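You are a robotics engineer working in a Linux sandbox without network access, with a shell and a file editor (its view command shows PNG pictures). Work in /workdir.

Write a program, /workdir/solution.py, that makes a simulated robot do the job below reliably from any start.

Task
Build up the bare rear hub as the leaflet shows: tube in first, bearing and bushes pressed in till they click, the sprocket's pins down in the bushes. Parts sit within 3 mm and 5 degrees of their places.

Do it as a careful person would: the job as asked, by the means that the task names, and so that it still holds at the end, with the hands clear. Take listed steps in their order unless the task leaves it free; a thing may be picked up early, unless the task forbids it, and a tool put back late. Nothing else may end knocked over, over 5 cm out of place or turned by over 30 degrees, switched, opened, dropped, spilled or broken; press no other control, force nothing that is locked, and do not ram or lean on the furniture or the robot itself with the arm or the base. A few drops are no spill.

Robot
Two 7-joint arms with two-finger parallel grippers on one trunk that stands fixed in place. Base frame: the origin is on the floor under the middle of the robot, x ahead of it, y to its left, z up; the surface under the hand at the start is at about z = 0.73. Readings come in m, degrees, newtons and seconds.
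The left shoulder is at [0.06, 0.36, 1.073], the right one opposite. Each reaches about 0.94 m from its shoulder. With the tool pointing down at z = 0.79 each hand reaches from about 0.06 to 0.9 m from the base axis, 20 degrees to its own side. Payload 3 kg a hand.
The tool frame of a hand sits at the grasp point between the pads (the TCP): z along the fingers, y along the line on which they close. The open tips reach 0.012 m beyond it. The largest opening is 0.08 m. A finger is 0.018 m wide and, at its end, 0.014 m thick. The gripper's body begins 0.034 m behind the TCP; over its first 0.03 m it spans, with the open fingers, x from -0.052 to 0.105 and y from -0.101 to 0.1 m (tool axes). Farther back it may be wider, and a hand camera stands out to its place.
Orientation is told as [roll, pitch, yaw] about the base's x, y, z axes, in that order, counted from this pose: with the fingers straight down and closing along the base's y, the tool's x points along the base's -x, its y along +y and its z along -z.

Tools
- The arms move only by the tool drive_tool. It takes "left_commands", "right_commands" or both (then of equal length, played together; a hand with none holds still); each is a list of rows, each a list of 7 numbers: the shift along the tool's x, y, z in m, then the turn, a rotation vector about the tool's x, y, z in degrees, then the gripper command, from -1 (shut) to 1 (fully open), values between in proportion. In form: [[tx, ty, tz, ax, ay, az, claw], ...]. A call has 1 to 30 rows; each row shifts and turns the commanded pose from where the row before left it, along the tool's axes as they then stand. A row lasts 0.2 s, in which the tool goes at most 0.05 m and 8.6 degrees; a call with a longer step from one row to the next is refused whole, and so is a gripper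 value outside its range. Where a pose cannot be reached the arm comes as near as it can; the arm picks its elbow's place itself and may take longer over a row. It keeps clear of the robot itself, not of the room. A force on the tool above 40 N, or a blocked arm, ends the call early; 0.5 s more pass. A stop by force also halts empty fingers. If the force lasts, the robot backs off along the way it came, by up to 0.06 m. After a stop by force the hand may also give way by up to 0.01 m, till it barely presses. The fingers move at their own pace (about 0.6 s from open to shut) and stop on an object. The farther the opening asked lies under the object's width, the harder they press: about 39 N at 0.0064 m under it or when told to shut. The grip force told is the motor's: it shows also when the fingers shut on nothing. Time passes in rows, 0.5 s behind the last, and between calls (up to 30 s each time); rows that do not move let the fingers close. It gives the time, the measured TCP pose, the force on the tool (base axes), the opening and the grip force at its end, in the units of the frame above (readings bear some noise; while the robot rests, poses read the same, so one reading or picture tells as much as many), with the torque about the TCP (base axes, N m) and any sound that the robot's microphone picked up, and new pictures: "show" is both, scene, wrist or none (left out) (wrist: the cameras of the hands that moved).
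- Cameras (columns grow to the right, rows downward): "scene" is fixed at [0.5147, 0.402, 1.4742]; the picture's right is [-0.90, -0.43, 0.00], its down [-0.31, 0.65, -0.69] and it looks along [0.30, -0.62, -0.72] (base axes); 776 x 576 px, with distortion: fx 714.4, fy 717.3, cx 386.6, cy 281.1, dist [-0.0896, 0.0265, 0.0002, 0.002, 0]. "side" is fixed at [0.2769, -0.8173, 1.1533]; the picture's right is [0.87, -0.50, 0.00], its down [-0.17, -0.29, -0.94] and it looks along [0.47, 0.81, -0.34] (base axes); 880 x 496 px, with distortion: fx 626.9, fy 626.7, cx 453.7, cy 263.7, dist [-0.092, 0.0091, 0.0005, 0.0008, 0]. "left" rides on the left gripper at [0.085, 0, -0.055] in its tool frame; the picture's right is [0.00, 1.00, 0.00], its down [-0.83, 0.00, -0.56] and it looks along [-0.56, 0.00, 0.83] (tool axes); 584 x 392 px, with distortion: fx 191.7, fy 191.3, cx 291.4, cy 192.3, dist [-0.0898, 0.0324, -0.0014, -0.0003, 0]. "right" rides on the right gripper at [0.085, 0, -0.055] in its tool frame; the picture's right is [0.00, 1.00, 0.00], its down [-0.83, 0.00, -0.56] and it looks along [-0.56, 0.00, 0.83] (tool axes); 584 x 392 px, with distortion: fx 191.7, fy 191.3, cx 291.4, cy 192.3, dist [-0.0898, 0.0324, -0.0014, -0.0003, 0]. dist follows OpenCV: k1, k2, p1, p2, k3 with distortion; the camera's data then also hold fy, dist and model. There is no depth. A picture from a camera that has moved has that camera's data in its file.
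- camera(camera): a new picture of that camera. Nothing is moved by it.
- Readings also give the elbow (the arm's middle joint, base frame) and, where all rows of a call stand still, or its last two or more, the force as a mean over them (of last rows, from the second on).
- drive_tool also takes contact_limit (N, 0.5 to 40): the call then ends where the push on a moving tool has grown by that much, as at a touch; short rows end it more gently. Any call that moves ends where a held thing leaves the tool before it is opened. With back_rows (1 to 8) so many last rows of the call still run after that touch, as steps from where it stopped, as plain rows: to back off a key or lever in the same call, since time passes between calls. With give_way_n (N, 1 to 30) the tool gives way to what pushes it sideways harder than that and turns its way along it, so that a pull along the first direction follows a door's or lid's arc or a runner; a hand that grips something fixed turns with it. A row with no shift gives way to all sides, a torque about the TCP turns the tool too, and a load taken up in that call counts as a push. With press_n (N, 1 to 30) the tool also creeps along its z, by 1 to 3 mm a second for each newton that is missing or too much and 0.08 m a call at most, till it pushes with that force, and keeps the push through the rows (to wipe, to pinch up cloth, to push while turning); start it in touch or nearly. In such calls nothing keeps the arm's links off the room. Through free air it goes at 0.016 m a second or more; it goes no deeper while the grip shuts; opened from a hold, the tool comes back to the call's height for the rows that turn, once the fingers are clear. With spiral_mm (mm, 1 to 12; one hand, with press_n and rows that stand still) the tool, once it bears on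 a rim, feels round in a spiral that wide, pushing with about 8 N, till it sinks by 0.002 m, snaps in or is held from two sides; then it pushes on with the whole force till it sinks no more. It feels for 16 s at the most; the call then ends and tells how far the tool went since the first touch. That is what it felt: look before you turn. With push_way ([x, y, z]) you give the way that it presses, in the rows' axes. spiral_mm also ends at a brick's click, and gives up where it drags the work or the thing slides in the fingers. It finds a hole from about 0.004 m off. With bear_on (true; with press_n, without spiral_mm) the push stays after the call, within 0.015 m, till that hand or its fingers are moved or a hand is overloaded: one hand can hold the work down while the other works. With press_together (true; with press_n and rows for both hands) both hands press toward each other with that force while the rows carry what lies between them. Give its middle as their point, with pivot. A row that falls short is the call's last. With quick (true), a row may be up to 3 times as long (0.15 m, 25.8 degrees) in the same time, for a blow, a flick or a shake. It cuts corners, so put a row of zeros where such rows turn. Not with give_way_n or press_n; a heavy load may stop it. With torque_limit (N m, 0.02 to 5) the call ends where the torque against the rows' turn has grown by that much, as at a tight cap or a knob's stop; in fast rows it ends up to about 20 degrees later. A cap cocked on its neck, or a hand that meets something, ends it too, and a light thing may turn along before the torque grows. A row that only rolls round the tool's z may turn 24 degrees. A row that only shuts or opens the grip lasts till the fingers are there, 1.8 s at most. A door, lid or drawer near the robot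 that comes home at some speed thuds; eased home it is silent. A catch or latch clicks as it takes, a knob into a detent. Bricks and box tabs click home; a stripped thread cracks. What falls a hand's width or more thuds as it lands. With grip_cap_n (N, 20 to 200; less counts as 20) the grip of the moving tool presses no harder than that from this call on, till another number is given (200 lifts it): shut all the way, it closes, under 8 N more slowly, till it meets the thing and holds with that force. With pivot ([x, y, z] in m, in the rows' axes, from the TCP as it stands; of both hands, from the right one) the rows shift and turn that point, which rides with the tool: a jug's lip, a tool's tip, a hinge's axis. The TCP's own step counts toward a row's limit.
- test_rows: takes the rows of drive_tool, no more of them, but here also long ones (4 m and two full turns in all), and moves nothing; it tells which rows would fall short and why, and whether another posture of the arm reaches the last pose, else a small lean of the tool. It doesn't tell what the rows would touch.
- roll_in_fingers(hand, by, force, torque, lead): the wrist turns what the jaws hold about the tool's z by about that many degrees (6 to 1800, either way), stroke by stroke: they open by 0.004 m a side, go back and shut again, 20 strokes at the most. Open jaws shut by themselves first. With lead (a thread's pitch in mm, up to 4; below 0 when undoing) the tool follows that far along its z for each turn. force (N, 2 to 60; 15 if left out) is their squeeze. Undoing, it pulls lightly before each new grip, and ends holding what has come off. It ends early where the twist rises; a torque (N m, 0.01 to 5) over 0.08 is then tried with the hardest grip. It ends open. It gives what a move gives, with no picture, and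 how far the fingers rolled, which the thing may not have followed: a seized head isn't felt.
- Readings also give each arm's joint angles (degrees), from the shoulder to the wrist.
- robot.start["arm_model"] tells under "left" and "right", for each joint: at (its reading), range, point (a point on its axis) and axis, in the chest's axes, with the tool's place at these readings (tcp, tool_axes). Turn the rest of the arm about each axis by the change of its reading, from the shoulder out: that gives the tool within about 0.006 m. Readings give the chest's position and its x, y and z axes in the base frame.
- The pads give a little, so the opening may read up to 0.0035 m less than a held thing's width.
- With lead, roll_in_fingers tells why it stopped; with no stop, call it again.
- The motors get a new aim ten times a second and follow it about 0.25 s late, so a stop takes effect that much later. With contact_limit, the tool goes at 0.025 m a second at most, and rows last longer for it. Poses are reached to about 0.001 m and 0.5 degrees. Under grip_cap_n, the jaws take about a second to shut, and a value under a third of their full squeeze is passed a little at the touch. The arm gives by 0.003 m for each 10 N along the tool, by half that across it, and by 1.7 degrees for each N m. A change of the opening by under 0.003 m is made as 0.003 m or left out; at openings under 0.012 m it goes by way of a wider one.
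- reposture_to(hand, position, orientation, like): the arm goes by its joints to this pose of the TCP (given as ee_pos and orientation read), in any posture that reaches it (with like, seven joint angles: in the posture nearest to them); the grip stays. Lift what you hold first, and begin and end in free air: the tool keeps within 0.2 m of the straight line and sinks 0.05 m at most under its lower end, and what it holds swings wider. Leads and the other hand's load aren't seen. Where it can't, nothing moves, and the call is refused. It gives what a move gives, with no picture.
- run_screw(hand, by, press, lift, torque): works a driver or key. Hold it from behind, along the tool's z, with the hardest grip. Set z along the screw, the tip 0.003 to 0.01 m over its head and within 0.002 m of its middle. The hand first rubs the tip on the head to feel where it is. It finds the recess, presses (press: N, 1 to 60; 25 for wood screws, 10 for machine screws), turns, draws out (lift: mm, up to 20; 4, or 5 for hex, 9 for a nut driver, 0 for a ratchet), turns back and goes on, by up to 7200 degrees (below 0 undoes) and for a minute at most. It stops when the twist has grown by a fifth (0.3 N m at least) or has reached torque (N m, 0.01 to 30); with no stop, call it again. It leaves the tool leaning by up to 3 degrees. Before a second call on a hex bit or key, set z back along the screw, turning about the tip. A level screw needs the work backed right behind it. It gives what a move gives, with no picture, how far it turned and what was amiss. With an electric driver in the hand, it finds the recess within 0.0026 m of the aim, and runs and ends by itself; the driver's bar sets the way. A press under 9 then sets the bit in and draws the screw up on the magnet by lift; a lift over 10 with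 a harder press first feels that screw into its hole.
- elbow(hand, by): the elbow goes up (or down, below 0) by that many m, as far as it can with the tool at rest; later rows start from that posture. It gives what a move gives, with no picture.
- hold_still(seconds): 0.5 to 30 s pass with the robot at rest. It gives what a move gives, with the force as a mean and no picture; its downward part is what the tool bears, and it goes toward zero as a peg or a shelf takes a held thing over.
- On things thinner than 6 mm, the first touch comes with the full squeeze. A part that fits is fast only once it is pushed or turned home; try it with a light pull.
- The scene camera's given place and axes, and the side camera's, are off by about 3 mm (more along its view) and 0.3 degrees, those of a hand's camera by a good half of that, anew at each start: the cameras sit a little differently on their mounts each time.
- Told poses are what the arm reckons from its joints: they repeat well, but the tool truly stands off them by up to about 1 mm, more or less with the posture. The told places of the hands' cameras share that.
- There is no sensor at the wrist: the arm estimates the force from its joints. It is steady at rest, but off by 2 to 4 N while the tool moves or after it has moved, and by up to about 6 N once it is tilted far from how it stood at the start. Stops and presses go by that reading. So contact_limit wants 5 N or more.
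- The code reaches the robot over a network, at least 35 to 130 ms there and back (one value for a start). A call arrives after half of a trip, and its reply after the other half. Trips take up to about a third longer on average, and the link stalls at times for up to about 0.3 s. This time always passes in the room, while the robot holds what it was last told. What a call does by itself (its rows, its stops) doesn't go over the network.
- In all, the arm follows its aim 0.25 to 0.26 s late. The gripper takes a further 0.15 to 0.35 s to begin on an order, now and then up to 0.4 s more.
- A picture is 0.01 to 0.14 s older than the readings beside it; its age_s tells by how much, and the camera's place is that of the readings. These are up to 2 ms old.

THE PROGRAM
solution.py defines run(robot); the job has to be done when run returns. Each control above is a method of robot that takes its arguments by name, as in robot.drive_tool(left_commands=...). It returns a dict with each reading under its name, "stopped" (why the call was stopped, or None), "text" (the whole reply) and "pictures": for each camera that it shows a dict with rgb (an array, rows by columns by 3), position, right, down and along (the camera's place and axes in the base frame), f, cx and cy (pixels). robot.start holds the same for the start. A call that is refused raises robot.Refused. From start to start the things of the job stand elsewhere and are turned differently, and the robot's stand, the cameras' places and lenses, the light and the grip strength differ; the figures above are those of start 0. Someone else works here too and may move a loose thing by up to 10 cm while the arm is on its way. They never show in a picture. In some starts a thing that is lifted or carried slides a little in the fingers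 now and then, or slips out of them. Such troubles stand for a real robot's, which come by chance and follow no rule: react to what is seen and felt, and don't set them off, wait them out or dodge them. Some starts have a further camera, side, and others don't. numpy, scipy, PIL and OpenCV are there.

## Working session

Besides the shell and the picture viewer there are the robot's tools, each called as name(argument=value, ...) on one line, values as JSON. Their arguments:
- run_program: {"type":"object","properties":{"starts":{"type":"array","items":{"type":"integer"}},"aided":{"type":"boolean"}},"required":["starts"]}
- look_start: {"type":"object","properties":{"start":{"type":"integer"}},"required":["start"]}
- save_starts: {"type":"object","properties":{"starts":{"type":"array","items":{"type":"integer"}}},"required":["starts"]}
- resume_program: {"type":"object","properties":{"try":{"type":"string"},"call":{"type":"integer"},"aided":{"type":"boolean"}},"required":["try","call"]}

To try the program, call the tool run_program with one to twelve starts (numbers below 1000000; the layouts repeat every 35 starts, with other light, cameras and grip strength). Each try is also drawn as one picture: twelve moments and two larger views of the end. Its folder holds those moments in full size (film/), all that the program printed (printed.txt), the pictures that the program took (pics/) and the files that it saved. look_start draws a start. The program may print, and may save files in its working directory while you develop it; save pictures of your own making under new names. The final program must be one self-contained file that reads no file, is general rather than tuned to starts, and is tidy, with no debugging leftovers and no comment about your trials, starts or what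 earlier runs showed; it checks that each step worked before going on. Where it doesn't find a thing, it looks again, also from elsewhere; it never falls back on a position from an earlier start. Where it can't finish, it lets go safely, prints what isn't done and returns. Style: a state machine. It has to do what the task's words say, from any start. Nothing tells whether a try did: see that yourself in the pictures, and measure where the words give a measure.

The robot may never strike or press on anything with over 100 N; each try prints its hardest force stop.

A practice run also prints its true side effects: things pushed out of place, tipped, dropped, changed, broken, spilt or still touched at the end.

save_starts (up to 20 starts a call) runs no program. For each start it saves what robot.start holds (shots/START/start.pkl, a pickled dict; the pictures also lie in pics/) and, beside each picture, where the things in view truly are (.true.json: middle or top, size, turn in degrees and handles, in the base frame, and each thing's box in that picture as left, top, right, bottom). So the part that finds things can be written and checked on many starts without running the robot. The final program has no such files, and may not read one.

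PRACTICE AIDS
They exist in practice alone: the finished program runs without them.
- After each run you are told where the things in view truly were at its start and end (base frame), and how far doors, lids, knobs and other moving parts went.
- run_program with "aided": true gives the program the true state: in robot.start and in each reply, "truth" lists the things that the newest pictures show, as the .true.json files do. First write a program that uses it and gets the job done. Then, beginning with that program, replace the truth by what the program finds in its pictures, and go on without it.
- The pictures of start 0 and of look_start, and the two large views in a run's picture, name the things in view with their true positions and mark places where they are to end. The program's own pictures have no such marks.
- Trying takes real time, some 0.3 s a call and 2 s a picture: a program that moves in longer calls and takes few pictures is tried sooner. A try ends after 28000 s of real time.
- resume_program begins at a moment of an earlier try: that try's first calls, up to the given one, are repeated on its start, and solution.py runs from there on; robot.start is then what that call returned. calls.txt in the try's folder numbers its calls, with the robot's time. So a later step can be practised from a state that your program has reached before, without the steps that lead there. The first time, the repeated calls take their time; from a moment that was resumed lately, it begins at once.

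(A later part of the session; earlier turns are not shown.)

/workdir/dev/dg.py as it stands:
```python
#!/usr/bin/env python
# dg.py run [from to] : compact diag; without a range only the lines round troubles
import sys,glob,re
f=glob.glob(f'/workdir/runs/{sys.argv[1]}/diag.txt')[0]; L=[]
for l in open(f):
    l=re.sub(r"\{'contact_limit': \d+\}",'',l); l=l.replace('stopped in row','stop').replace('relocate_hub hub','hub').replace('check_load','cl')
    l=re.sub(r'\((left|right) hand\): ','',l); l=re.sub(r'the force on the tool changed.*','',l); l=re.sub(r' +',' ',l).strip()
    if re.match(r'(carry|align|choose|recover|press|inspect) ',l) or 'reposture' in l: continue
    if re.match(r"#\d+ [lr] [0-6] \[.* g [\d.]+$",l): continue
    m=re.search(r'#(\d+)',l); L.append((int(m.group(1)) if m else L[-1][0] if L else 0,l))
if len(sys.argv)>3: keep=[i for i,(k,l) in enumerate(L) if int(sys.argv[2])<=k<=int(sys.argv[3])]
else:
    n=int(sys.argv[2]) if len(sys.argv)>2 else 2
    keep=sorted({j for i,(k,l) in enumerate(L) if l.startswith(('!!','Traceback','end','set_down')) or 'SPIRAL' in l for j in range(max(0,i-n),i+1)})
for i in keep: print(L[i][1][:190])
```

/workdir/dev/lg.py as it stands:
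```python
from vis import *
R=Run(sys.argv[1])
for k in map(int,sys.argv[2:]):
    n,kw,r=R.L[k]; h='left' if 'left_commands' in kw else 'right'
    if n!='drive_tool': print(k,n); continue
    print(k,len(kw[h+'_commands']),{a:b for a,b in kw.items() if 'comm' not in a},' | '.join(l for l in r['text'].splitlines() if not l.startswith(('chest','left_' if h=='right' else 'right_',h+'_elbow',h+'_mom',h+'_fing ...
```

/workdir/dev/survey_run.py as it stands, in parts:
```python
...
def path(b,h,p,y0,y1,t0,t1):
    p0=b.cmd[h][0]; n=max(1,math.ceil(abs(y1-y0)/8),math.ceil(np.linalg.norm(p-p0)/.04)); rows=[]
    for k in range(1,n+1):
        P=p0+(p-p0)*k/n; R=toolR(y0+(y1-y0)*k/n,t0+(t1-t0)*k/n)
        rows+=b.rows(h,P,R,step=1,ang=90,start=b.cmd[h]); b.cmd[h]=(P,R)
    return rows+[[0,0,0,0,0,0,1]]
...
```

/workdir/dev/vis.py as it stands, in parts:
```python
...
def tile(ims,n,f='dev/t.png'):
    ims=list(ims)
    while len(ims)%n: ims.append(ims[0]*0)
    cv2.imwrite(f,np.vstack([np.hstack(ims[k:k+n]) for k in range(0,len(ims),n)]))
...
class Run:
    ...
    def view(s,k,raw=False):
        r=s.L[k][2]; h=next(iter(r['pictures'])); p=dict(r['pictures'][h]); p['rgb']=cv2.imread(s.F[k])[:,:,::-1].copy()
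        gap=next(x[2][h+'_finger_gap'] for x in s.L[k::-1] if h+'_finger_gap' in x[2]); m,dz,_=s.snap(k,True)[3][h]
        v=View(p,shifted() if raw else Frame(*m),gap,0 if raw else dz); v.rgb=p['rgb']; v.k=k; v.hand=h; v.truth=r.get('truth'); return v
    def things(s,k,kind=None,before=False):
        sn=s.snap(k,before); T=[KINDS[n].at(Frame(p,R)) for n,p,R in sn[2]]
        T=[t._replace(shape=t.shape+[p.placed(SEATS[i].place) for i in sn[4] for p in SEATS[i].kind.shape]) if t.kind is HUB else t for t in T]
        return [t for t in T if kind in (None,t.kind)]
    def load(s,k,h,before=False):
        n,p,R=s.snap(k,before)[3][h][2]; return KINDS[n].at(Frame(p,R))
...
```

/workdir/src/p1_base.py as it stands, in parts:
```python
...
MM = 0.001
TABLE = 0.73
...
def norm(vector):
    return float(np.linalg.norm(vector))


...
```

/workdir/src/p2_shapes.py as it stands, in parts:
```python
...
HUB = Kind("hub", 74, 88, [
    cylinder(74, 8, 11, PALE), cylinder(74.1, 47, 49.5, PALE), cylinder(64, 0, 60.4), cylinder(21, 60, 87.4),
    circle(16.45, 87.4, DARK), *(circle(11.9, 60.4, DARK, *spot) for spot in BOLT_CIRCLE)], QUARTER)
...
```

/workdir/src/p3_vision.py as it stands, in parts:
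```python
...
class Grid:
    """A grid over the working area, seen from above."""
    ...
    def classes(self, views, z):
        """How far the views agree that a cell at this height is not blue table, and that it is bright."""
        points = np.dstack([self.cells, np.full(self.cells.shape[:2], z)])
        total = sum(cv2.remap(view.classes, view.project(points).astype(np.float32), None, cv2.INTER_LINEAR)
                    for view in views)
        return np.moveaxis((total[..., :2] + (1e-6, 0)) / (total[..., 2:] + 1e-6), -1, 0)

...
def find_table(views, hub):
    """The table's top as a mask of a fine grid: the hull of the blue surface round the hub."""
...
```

```bash
cd /workdir && python - <<'EOF'
import json,glob
for s in sorted(glob.glob('shots/*'),key=lambda s:int(s.split('/')[1])):
    T={}
    for f in glob.glob(s+'/pics/*.true.json'):
        d=json.load(open(f)); d=d if isinstance(d,list) else d.get('things',d)
        for x in d: T[x['name']]=x
    t=T.get('blue plastic tray'); b=T.get('collar block'); l=T.get('rear hub leaflet')
    print(s[6:], t and (t.get('centre'),t.get('size'),t.get('turn')), b and b['centre'][:2], l and l['centre'][:2], [n for n in T if n.split()[-1] not in 'hub tube sprocket collar bearing bush block leaflet tray'.split()])
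EOF
ls runs/014_start37/film
```

```text
0 None [0.825, -0.32] None []
1 ([0.76, 0.545, 0.745], [0.37, 0.39, 0.03], None) [0.775, -0.17] [0.976, 0.011] []
2 None [0.775, -0.27] None []
3 None [0.775, -0.22] None []
4 None [0.775, -0.32] None []
5 None [0.775, -0.22] None []
6 None [0.775, -0.22] [0.975, -0.055] []
7 ([0.76, 0.545, 0.745], [0.37, 0.39, 0.03], None) [0.775, -0.17] None []
8 ([0.81, 0.395, 0.745], [0.37, 0.39, 0.03], None) [0.825, -0.32] None []
9 ([0.76, 0.395, 0.745], [0.37, 0.39, 0.03], None) [0.755, -0.341] None []
10 ([0.76, 0.495, 0.745], [0.37, 0.39, 0.03], None) [0.775, -0.22] None []
11 None [0.775, -0.22] None []
12 ([0.81, 0.495, 0.745], [0.37, 0.39, 0.03], None) None None []
13 ([0.76, 0.395, 0.745], [0.37, 0.39, 0.03], None) [0.775, -0.32] None []
14 ([0.76, 0.545, 0.745], [0.37, 0.39, 0.03], None) [0.775, -0.17] None []
15 None [0.775, -0.17] None []
16 None [0.775, -0.27] None []
17 ([0.76, 0.495, 0.745], [0.37, 0.39, 0.03], None) [0.775, -0.22] None []
18 ([0.76, 0.445, 0.745], [0.37, 0.39, 0.03], None) [0.775, -0.27] [0.984, -0.1] []
19 None [0.775, -0.12] None []
20 None [0.605, -0.138] [0.872, -0.165] []
21 ([0.76, 0.595, 0.745], [0.37, 0.39, 0.03], None) [0.775, -0.12] None []
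22 ([0.76, 0.395, 0.745], [0.37, 0.39, 0.03], None) [0.775, -0.32] None []
23 None [0.775, -0.22] None []
24 ([0.76, 0.445, 0.745], [0.37, 0.39, 0.03], None) [0.775, -0.27] None []
25 None [0.775, -0.12] [0.975, 0.004] []
26 ([0.76, 0.445, 0.745], [0.37, 0.39, 0.03], None) [0.775, -0.27] None []
27 None [0.775, -0.22] None []
28 None [0.775, -0.27] None []
29 None [0.775, -0.22] None []
30 None [0.775, -0.32] None []
31 None [0.825, -0.27] None []
32 None [0.775, -0.27] None []
33 None [0.775, -0.17] None []
34 None [0.775, -0.12] None []
00_0s.png
01_24s.png
02_79s.png
03_119s.png
04_166s.png
05_257s.png
06_321s.png
07_449s.png
08_568s.png
09_702s.png
10_965s.png
11_1045s.png
```

View /workdir/runs/014_start37/film.png

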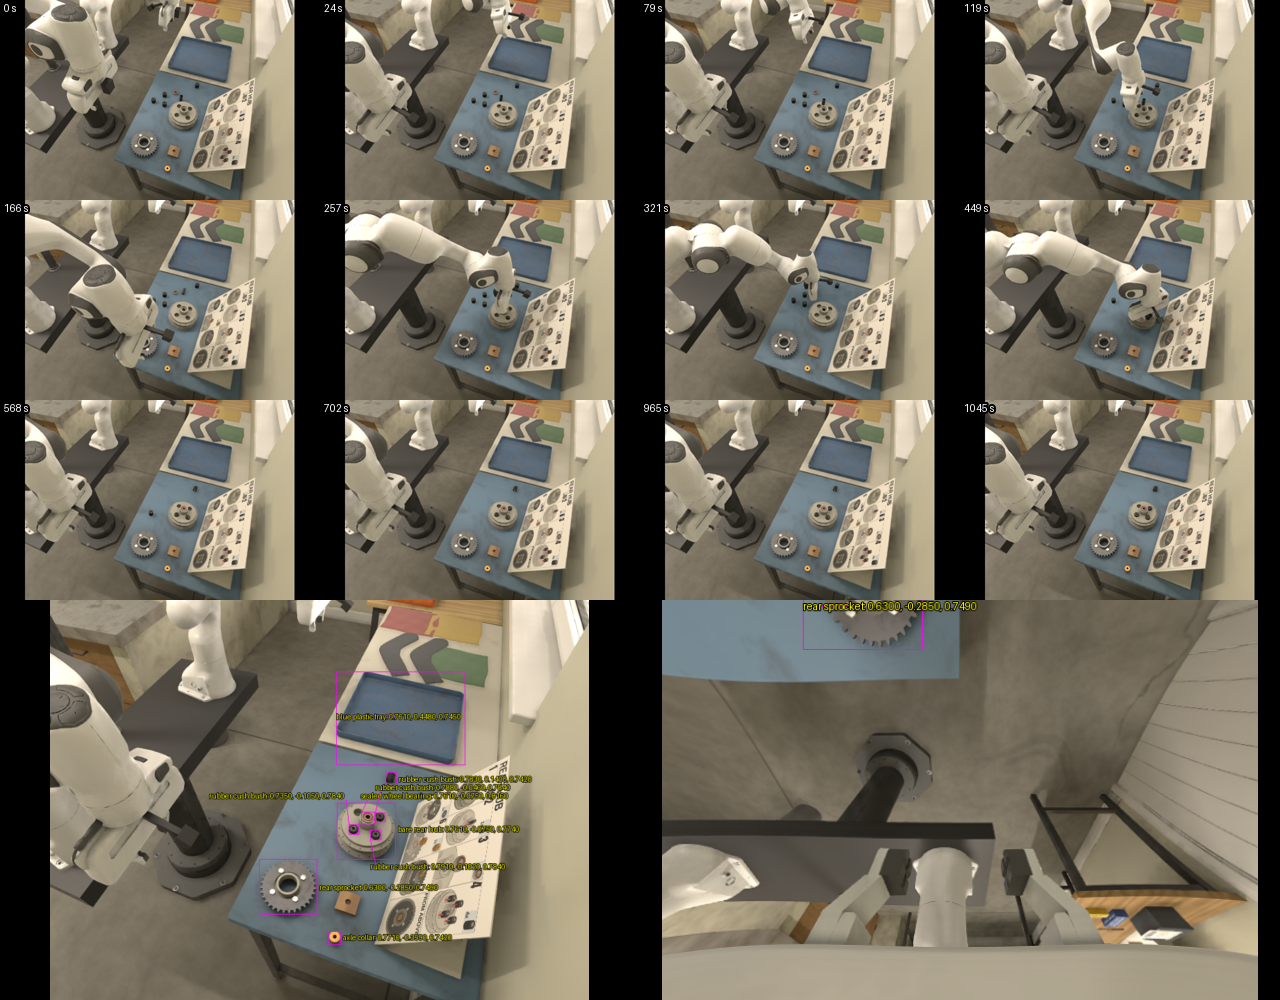

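```bash
cd /workdir && python dev/dg.py 014_start29 3 | cut -c1-170 | sed -n 1,62p; grep -n "40 N\|above 40\|rose above" runs/014_start29/diag.txt runs/014_start36/diag.txt | cut -c1-220 | head
```

```text
#52 relocate bearing q0.91 [666.4 0.8 735. ] err[ 0.4 -0.2 -0. ] tilt0
#54 l 12 [665.4 0.3 749.8] F [0.9, 3.2, -2.3] g 0.0563
#56 fit grasp bearing q0.78 err[ 0.4 0.4 -0.1] tilt1 load [-4.9 -0.1 19.7] up19.5
!! DROP bearing [714.2 -6.5 880.3]
!! test drop
#100 r 8 [788.9 -45.5 832.6] F [-3.3, -1.3, 5.0] g 0.0304
INS bearing depth 2.0/4.6 off [0.2 0.2]
#101 cl bearing q0.74 err[ 0.2 -1.9 0.2] tilt178
!! the bearing did not go in
#132 relocate bush q0.89 [600.5 -54.1 744.2] err[-0.5 -1.1 0.2] tilt0
#134 r 12 [599.1 -54.1 753.7] F [-0.3, 0.6, 1.1] g 0.0469
#136 fit grasp bush q0.80 err[-0.8 -1.5 0. ] tilt0 load [-1.5 1. 26.7] up4.8
!! DROP bush [749.9 -21.2 880. ]
!! test drop
grasp #269 t626 left bush [801.3 92.9 744. ] c16.0 y-210 t20 r0 room12 [-40. 0. 40.]
#272 relocate bush q0.35 [801.3 92.9 744. ] err[95.3 4.9 0. ] tilt1
#272 relocate bush q0.35 [801.3 92.9 744. ] err[95.3 4.9 0. ] tilt1
!! the bush is not where it was
#323 relocate sprocket q0.89 [ 629.2 -232.9 749.3] err[-0.8 -0.9 0.3] tilt0
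#325 r 12 [ 629.6 -230.6 771.5] F [-0.3, -0.9, 4.6] g 0.0801
#326 r 1 {} [ 629.8 -231. 771.4] F [-3.1, -1.2, 4.5] g 0.0612 stop 1 the force on the tool passed its limit
!! the fingers missed the sprocket
#357 r 19 [787. -45.2 837.8] F [-2.4, -1.1, -5.2] g 0.0547 stop 10
#358 r 4 {'press_n': 10} [787.2 -45.5 831.5] F [-3.0, -1.5, -5.2] g 0.0547
#359 r 4 {'press_n': 10, 'spiral_mm': 3} [789.1 -48.9 823.8] F [3.1, 6.8, 1.9] g 0.0547
INS sprocket depth 15.5/16.0 off [1.9 3.6] spin 0.6 SPIRAL
#370 relocate collar q0.79 [ 855.8 -177.5 742.1] err[-0.2 -1.5 0.1] tilt0
#372 r 12 [ 855.6 -176.3 753.2] F [-1.8, -1.2, 1.3] g 0.0478
#374 fit grasp collar q0.72 err[-0.9 -2.3 0. ] tilt0 load [-9. 1. 24.3] up20.1
!! DROP collar [ 770.8 -111.5 880. ]
!! test drop
approach #388 t1003 left collar [543.5 274.7 741.9] c34.5 y-89 t-30 r0 room12 [ 0. 0. 83.]
#390 relocate collar q0.08 [551.6 275.4 741.9] err[-233.4 409.4 -5.1] tilt139
#390 relocate collar q0.08 [551. 275.5 742. ] err[-234. 409.5 -5. ] tilt139
!! the collar is not where it was
grasp #405 t1081 right collar [ 785.2 -135.7 742. ] c102.8 y90 t-20 r0 room12 None
#408 relocate collar q0.17 [ 783.4 -133.7 741.9] err[-1.6 0.3 -5.1] tilt139
#408 relocate collar q0.27 [ 784. -133.6 741.9] err[-1. 0.4 -5.1] tilt139
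!! the collar is not where it was
survey #409 t1090 right
lea[890. -51. 863.] hub[791. -49. 774.] blo[ 776. -221. 737.] col[ 897. -252. 742.] missing []
!! the collar is out of reach
#440 relocate collar q0.75 [ 785.6 -135.4 745.3] err[ 0.6 -1.4 -1.7] tilt139
grasp #440 t1368 right collar [ 785.6 -135.4 745.3] c64.9 y-92 t10 r-4 room12 None
#443 relocate collar q0.76 [ 785.6 -135.4 744.8] err[ 0.6 -1.4 -2.2] tilt139
!! the collar is not where it was
#466 relocate collar q0.68 [ 785.6 -135.7 745.9] err[ 0.6 -1.7 -1.1] tilt139
grasp #466 t1477 right collar [ 785.6 -135.7 745.9] c71.2 y-91 t9 r-4 room12 None
#469 relocate collar q0.70 [ 785.7 -135.5 745.3] err[ 0.7 -1.5 -1.7] tilt139
!! the collar is not where it was
survey #470 t1482 right
lea[891. -48. 863.] hub[791. -49. 774.] blo[ 776. -221. 737.] col[ 897. -251. 742.] missing []
!! the collar is out of reach
#501 relocate collar q0.77 [ 785.7 -135.5 745.2] err[ 0.7 -1.5 -1.8] tilt139
grasp #501 t1718 right collar [ 785.7 -135.5 745.2] c64.6 y-92 t10 r-5 room12 None
#504 relocate collar q0.78 [ 785.7 -135.5 744.5] err[ 0.7 -1.5 -2.5] tilt139
!! the collar is not where it was
#526 relocate collar q0.77 [ 785.6 -135.5 745.6] err[ 0.6 -1.5 -1.4] tilt139
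grasp #526 t1893 right collar [ 785.6 -135.5 745.6] c65.2 y-92 t10 r-4 room12 None
#529 relocate collar q0.77 [ 785.7 -135.5 744.9] err[ 0.7 -1.5 -2.1] tilt139
!! the collar is not where it was
give_up #529 t1898 right
```

```bash
cd /workdir && python dev/dg.py 014_start32 3 | cut -c1-170 | sed -n 1,18p; python dev/dg.py 014_start32 12 | cut -c1-170 | tail -14; echo; python dev/dg.py 014_start36 2 | cut -c1-170
```

```text
#105 r 16 [ 816.1 -140.6 812.2] F [-1.9, 0.9, 1.8] g 0.0233 stop 11
#106 r 4 {'press_n': 10} [ 816.1 -140.6 812. ] F [-6.3, -0.6, 9.7] g 0.0233
#107 r 4 {'press_n': 10, 'spiral_mm': 3} [ 815.2 -141.4 803.5] F [-2.0, 1.2, 0.8] g 0.0233 stop 4 it sank and bears again, or is held fro
INS bush depth 11.6/12.6 off [-0.5 0.8] SPIRAL
#163 relocate bush q0.88 [612.9 -65.5 744. ] err[-1.1 0.5 0. ] tilt0
#165 r 12 [613.6 -64.9 753.3] F [-2.4, 0.6, 1.7] g 0.0496
#167 fit grasp bush q0.84 err[-1.4 0.5 0.1] tilt0 load [-5.3 -0.1 25.7] up10.0
!! DROP bush [803.4 -84. 880. ]
!! test drop
#222 r 8 {'press_n': 30} [ 754.4 -152.7 811.3] F [-7.9, -1.5, 31.4] g 0.0 heard: snap
#227 hub q0.76 [ 782.7 -116.4 774. ] err[-1.3 -0.4 0. ] tilt0 259
#227 fit find_in_seat bush q0.69 err[-1.7 -1.1 2.1] tilt0
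!! the bush is out of reach
search #237 t548 left
#244 fit find_in_seat bush q0.16 err[-5.8 1.4 4.7] tilt50
#244 stray bush q0.68 [811.6 -85.7 797.6] tilt49 err[-1.4 0.3 -0.4] tilt50 n69325 t84
!! the bush is out of reach
#258 elbow [26.1, 51.0, -13.1, 59.3, 14.3, 85.5, 13.3]
search #330 t1211 left
#337 fit find_in_seat bush q0.16 err[-5.6 1.3 6.3] tilt50
#337 stray bush q0.65 [811.4 -85.5 797.4] tilt49 err[-1.6 0.5 -0.6] tilt50 n69269 t120
!! the bush is out of reach
survey #337 t1351 right
lea[885. -99. 863.] hub[ 781. -115. 774.] spr[ 620. -307. 749.] blo[ 776. -270. 737.] col[845. 34. 742.] missing ['bush']
search #347 t1403 left
#354 fit find_in_seat bush q0.18 err[-6.9 1.5 2.9] tilt50
#354 stray bush q0.67 [811.5 -85.6 797.9] tilt49 err[-1.5 0.4 -0.1] tilt50 n69457 t86
approach #354 t1513 right bush [811.5 -85.6 797.9] c26.0 y187 t-1 r19 room12 None
#357 relocate bush q0.88 [810.9 -85.7 797.9] err[-2.1 0.3 -0.1] tilt50
!! the right hand cannot take the bush
give_up #357 t1538 right
end t1542 calls 359 sim 920.8

#30 l 12 [722. 158.1 768. ] F [0.3, 0.5, 0.3] g 0.041
#32 fit grasp tube q0.73 err[-0.4 0.1 -0. ] tilt0 load [-10.4 0.1 36.8] up15.3
!! DROP tube [776.2 65.2 880.2]
!! test drop
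#89 l 12 [795.5 228.3 748.2] F [-0.7, -0.5, -0.1] g 0.0558
#91 fit grasp bearing q0.84 err[ 0.3 -0.1 0. ] tilt0 load [-3.2 0.1 18.1] up14.7
!! DROP bearing [789.6 117.8 880. ]
!! test drop
#190 l 12 [663.2 259.7 755.9] F [0.9, -0.3, -1.1] g 0.0476
#192 fit grasp bush q0.78 err[-0.7 -0.1 0. ] tilt0 load [-2.5 0.1 26.3] up5.0
!! DROP bush [722.2 86.7 880. ]
!! test drop
#363 fit find_in_seat collar q0.80 err[-0.3 0.8 0.1] tilt0
finish #363 t810 left
end t812 calls 365 sim 675.0
```

```bash
cd /workdir && grep -n "passed its limit" runs/014_start*/diag.txt runs/013_start*/diag.txt runs/012_start*/diag.txt | cut -c1-200; python dev/dg.py 014_start29 320 328;  python dev/lg.py 014_start29 326 | head -20; python dev/dg.py 014_start29 96 112;  python dev/dg.py 014_start32 170 200
```

```text
runs/014_start29/diag.txt:243:    #326 r 1 {} [ 629.8 -231.   771.4] F [-3.1, -1.2, 4.5] g 0.0612 stopped in row 1 (right hand): the force on the tool passed its limit 
runs/014_start36/diag.txt:211:    #298 l 4 {'press_n': 10} [812.2  19.6 804.9] F [1.6, 0.1, 0.2] g 0.0226 stopped in row 4 (left hand): the force on the tool passed its limit a
#320 relocate sprocket q0.85 [ 629.3 -233.1 749. ] err[-0.7 -1.1 0. ] tilt0
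grasp #320 t752 right sprocket [ 629.3 -233.1 749. ] c4.2 y108 t15 r0 room12 [ 0. 0. 52.]
#323 relocate sprocket q0.89 [ 629.2 -232.9 749.3] err[-0.8 -0.9 0.3] tilt0
#325 r 12 [ 629.6 -230.6 771.5] F [-0.3, -0.9, 4.6] g 0.0801
#326 r 1 {} [ 629.8 -231. 771.4] F [-3.1, -1.2, 4.5] g 0.0612 stop 1 the force on the tool passed its limit
!! the fingers missed the sprocket
survey #328 t761 right
lea[890. -50. 863.] hub[789. -46. 774.] spr[ 630. -233. 749.] blo[ 776. -221. 737.] col[ 857. -177. 742.] missing []
326 1 {} time_s: 592.2 | right_ee_pos: [0.6298, -0.231, 0.7714] | right_orientation: [0.2, 14.5, 108.5] | right_ft_force: [-3.1, -1.2, 4.5] | right_mean force: [-0.61, -0.46, 5.9] | right_finger_gap: 0.0612 | right_joint angles: [19.3, 35.5, -5.0, 117.3, -24.6, 28.9, -71.4] | right joints allow a turn about the tool's z of: [240.0, -160.0] | stops so far: 1, the hardest at 40 N | stopped in row 1 (right hand): the force on the tool passed its limit at 40 N (the readings are from after the stop); the commanded pose is now the measured one
#96 cl bearing q0.73 err[ 0.1 -1.8 -0.1] tilt180
#96 hub q0.90 [788.7 -46.9 774.2] err[-0.3 -0.9 0.2] tilt0 188 115
insert #96 t265 right reach4.6 y180 t15
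#100 r 8 [788.9 -45.5 832.6] F [-3.3, -1.3, 5.0] g 0.0304
INS bearing depth 2.0/4.6 off [0.2 0.2]
#101 cl bearing q0.74 err[ 0.2 -1.9 0.2] tilt178
!! the bearing did not go in
#104 cl bearing q0.73 err[ 0.2 -1.7 0.2] tilt178
#104 hub q0.91 [789.1 -47. 774.2] err[ 0.1 -1. 0.2] tilt0 188
#107 cl bearing q0.77 err[ 0.5 -1.6 -0.5] tilt178
#107 hub q0.92 [789.1 -47. 774.1] err[ 0.1 -1. 0.1] tilt0 188 114
insert #107 t283 right reach4.6 y180 t15
#111 r 7 [788.3 -45.1 831.7] F [-2.0, 0.3, 1.1] g 0.0304
INS bearing depth 3.2/4.6 off [-0.2 -0.1]
#112 cl bearing q0.73 err[-0.4 -2. 0.5] tilt178
survey #171 t390 right
lea[ 889. -100. 863.] hub[ 783. -116. 774.] spr[ 621. -306. 749.] bus[643. 70. 744.] col[844. 35. 742.] missing ['bush']
search #182 t421 left
#189 elbow [34.5, 51.4, -25.6, 65.5, 37.9, 66.0, 92.9]
#192 fit find_in_seat bush q0.18 err[-4.3 0.6 7.4] tilt50
#192 fit find_in_seat bush q0.11 err[ 6.1 -56. 20. ] tilt0
#192 stray bush q0.65 [811.8 -85.8 798.5] tilt131 err[-1.2 0.2 0.5] tilt50 n68913 t7
approach #192 t455 right bush [642.7 69.6 744. ] c5.3 y195 t10 r0 room12 [ -0. -40. 40.]
#195 relocate bush q0.78 [644.3 67.7 744. ] err[-0.7 -0.3 0. ] tilt0
grasp #195 t466 right bush [644.3 67.7 744. ] c5.3 y195 t10 r0 room12 [ -0. -40. 40.]
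#198 relocate bush q0.84 [644.1 67.3 744.1] err[-0.9 -0.7 0.1] tilt0
#200 r 12 [644.7 67.1 753.1] F [-1.6, 0.5, 1.4] g 0.0481
```

```bash
cd /workdir && cat > dev/slips.py <<'EOF'
import glob,re,pickle,numpy as np,os
np.set_printoptions(precision=0,suppress=True)
n=0
for d in sorted(glob.glob('/workdir/runs/*')):
    if not os.path.exists(d+'/log.pkl') or int(os.path.basename(d)[:3])<8: continue
    try: L=pickle.load(open(d+'/log.pkl','rb'))
    except Exception: continue
    n+=1; hub=None; tr=None
    for k,(nm,kw,r) in enumerate(L):
        for x in r.get('truth') or []:
            if x['name'].endswith('hub'): hub=np.array(x['centre'])
        if r.get('stopped') and 'left the tool' in r['stopped']:
            h='left' if 'left_commands' in kw else 'right'; p=np.array(r[h+'_ee_pos'])
            g=next(x[2][h+'_finger_gap'] for x in L[k-1::-1] if h+'_finger_gap' in x[2])
            print(os.path.basename(d),k,'gap%.0f'%(g*1000),p*1000,'hubdist %.0f'%(np.linalg.norm((p-hub)[:2])*1000) if hub is not None else '')
print(n)
EOF
python dev/slips.py; python dev/dg.py 014_start36 292 300
```

```text
011_start0 103 gap30 [698.  65. 804.] hubdist 238
011_start0 126 gap30 [697.  64. 820.] hubdist 237
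011_start20 267 gap23 [649. -43. 880.] hubdist 139
011_start5 358 gap55 [649. -43. 920.] hubdist 106
012_start11 294 gap23 [644.  68. 880.] hubdist 208
012_start11 386 gap23 [671. 217. 839.] hubdist 321
012_start11 410 gap23 [706.  27. 881.] hubdist 136
012_start11 468 gap55 [ 598. -160.  829.] hubdist 206
012_start11 491 gap55 [ 599. -159.  857.] hubdist 204
012_start15 200 gap23 [714.  55. 879.] hubdist 80
012_start5 249 gap55 [759. -48. 887.] hubdist 20
013_start23 197 gap23 [675. 184. 880.] hubdist 224
013_start25 254 gap55 [672.  27. 913.] hubdist 114
013_start25 312 gap23 [775. -58. 848.] hubdist 111
013_start25 336 gap23 [776. -58. 866.] hubdist 111
013_start27 33 gap16 [694.  -1. 880.] hubdist 99
013_start27 344 gap24 [664. -94. 879.] hubdist 130
013_start31 35 gap16 [612.  55. 856.] hubdist 276
014_start37 66 gap16 [748. -30. 881.] hubdist 47
014_start37 257 gap23 [789. 167. 828.] hubdist 244
57
#293 cl bush q0.63 err[-0.7 1.3 0.5] tilt0
#293 hub q0.84 [784.3 48.8 774.3] err[0.3 0.8 0.3] tilt0 426 171
insert #293 t688 left reach13.6 y-210 t20
#297 l 17 [812.2 19.6 816.3] F [-0.4, 0.9, -0.9] g 0.0226 stop 12
#298 l 4 {'press_n': 10} [812.2 19.6 804.9] F [1.6, 0.1, 0.2] g 0.0226 stop 4 the force on the tool passed its limit a
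INS bush depth 14.6/13.6 off [ 0.1 -0.2] PUSH
#299 cl bush q0.60 err[0. 0.8 0.2] tilt0
```

```bash
cd /workdir/dev && cat > t_table.py <<'EOF'
from vis import *
ims=[]
for name in sys.argv[1:]:
    r=Run(name); sv=[(r.S[i-1][1],s[1]) for i,s in enumerate(r.S) if s[0]=='survey']; line=name[4:]
    tray=[x['centre'] for _,_,q in r.L for x in q.get('truth') or [] if 'tray' in x['name']]
    for a,b in sv[:3]:
        V=[r.view(k,True) for k in r.F if a<k<=b]; hub=r.things(b,HUB)[0]; T=find_table(V,hub); g=Grid(2*MM); c=g.cells[T>0]
        line+=' | x%.0f-%.0f y%.0f..%.0f'%tuple(np.c_[c.min(0),c.max(0)].ravel()*1000)
        if (a,b)==sv[0]:
            f=g.classes(V,TABLE)[0]; im=np.dstack([(1-f)*255,T*120,f*200]).astype(np.uint8)[::-1,::-1]; im=cv2.resize(im,None,fx=.5,fy=.5); cv2.putText(im,name[9:],(3,14),0,.5,(255,255,255)); ims.append(im)
    print(line, 'tray from %.0f'%(tray[0][1]*1000-195) if tray else '')
tile(ims,5,'t.png')
EOF
python t_table.py 014_start{29,30,32,34,35,37} 013_start{21,23,25,27} 012_start{5,9,11,15} 011_start20
```

```text
start29 | x522-962 y-346..270 | x522-896 y-346..270 | x522-998 y-348..272 tray from 300
start30 | x522-956 y-446..170 | x524-898 y-446..170 | x522-1000 y-448..172 tray from 200
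start32 | x520-960 y-394..218 | x520-898 y-394..220 | x522-998 y-396..220 tray from 250
start34 | x524-958 y-248..368 | x522-898 y-248..366 | x526-1000 y-252..368 tray from 400
start35 | x572-960 y-442..170 | x572-898 y-442..170 | x572-998 y-444..170 tray from 200
start37 | x524-960 y-396..218 | x524-900 y-396..218 | x524-1000 y-396..218 tray from 250
start21 | x524-958 y-248..366 | x524-902 y-248..366 tray from 400
start23 | x524-960 y-348..268 | x524-900 y-348..268 | x524-998 y-350..270 tray from 300
start25 | x522-960 y-246..370 | x522-896 y-246..370 | x522-998 y-248..370 tray from 400
start27 | x524-960 y-346..270 | x524-898 y-344..268 | x526-1000 y-346..270 tray from 300
start5 | x522-960 y-348..274 | x522-900 y-348..274 tray from 300
start9 | x522-960 y-448..166 | x522-900 y-448..168 | x524-1000 y-448..168 tray from 200
start11 | x522-958 y-346..272 | x522-898 y-346..272 | x522-1000 y-348..272 tray from 300
start15 | x522-960 y-298..318 | x522-896 y-298..318 tray from 350
start20 | x420-960 y-382..380 | x350-898 y-404..380 tray from 184
```

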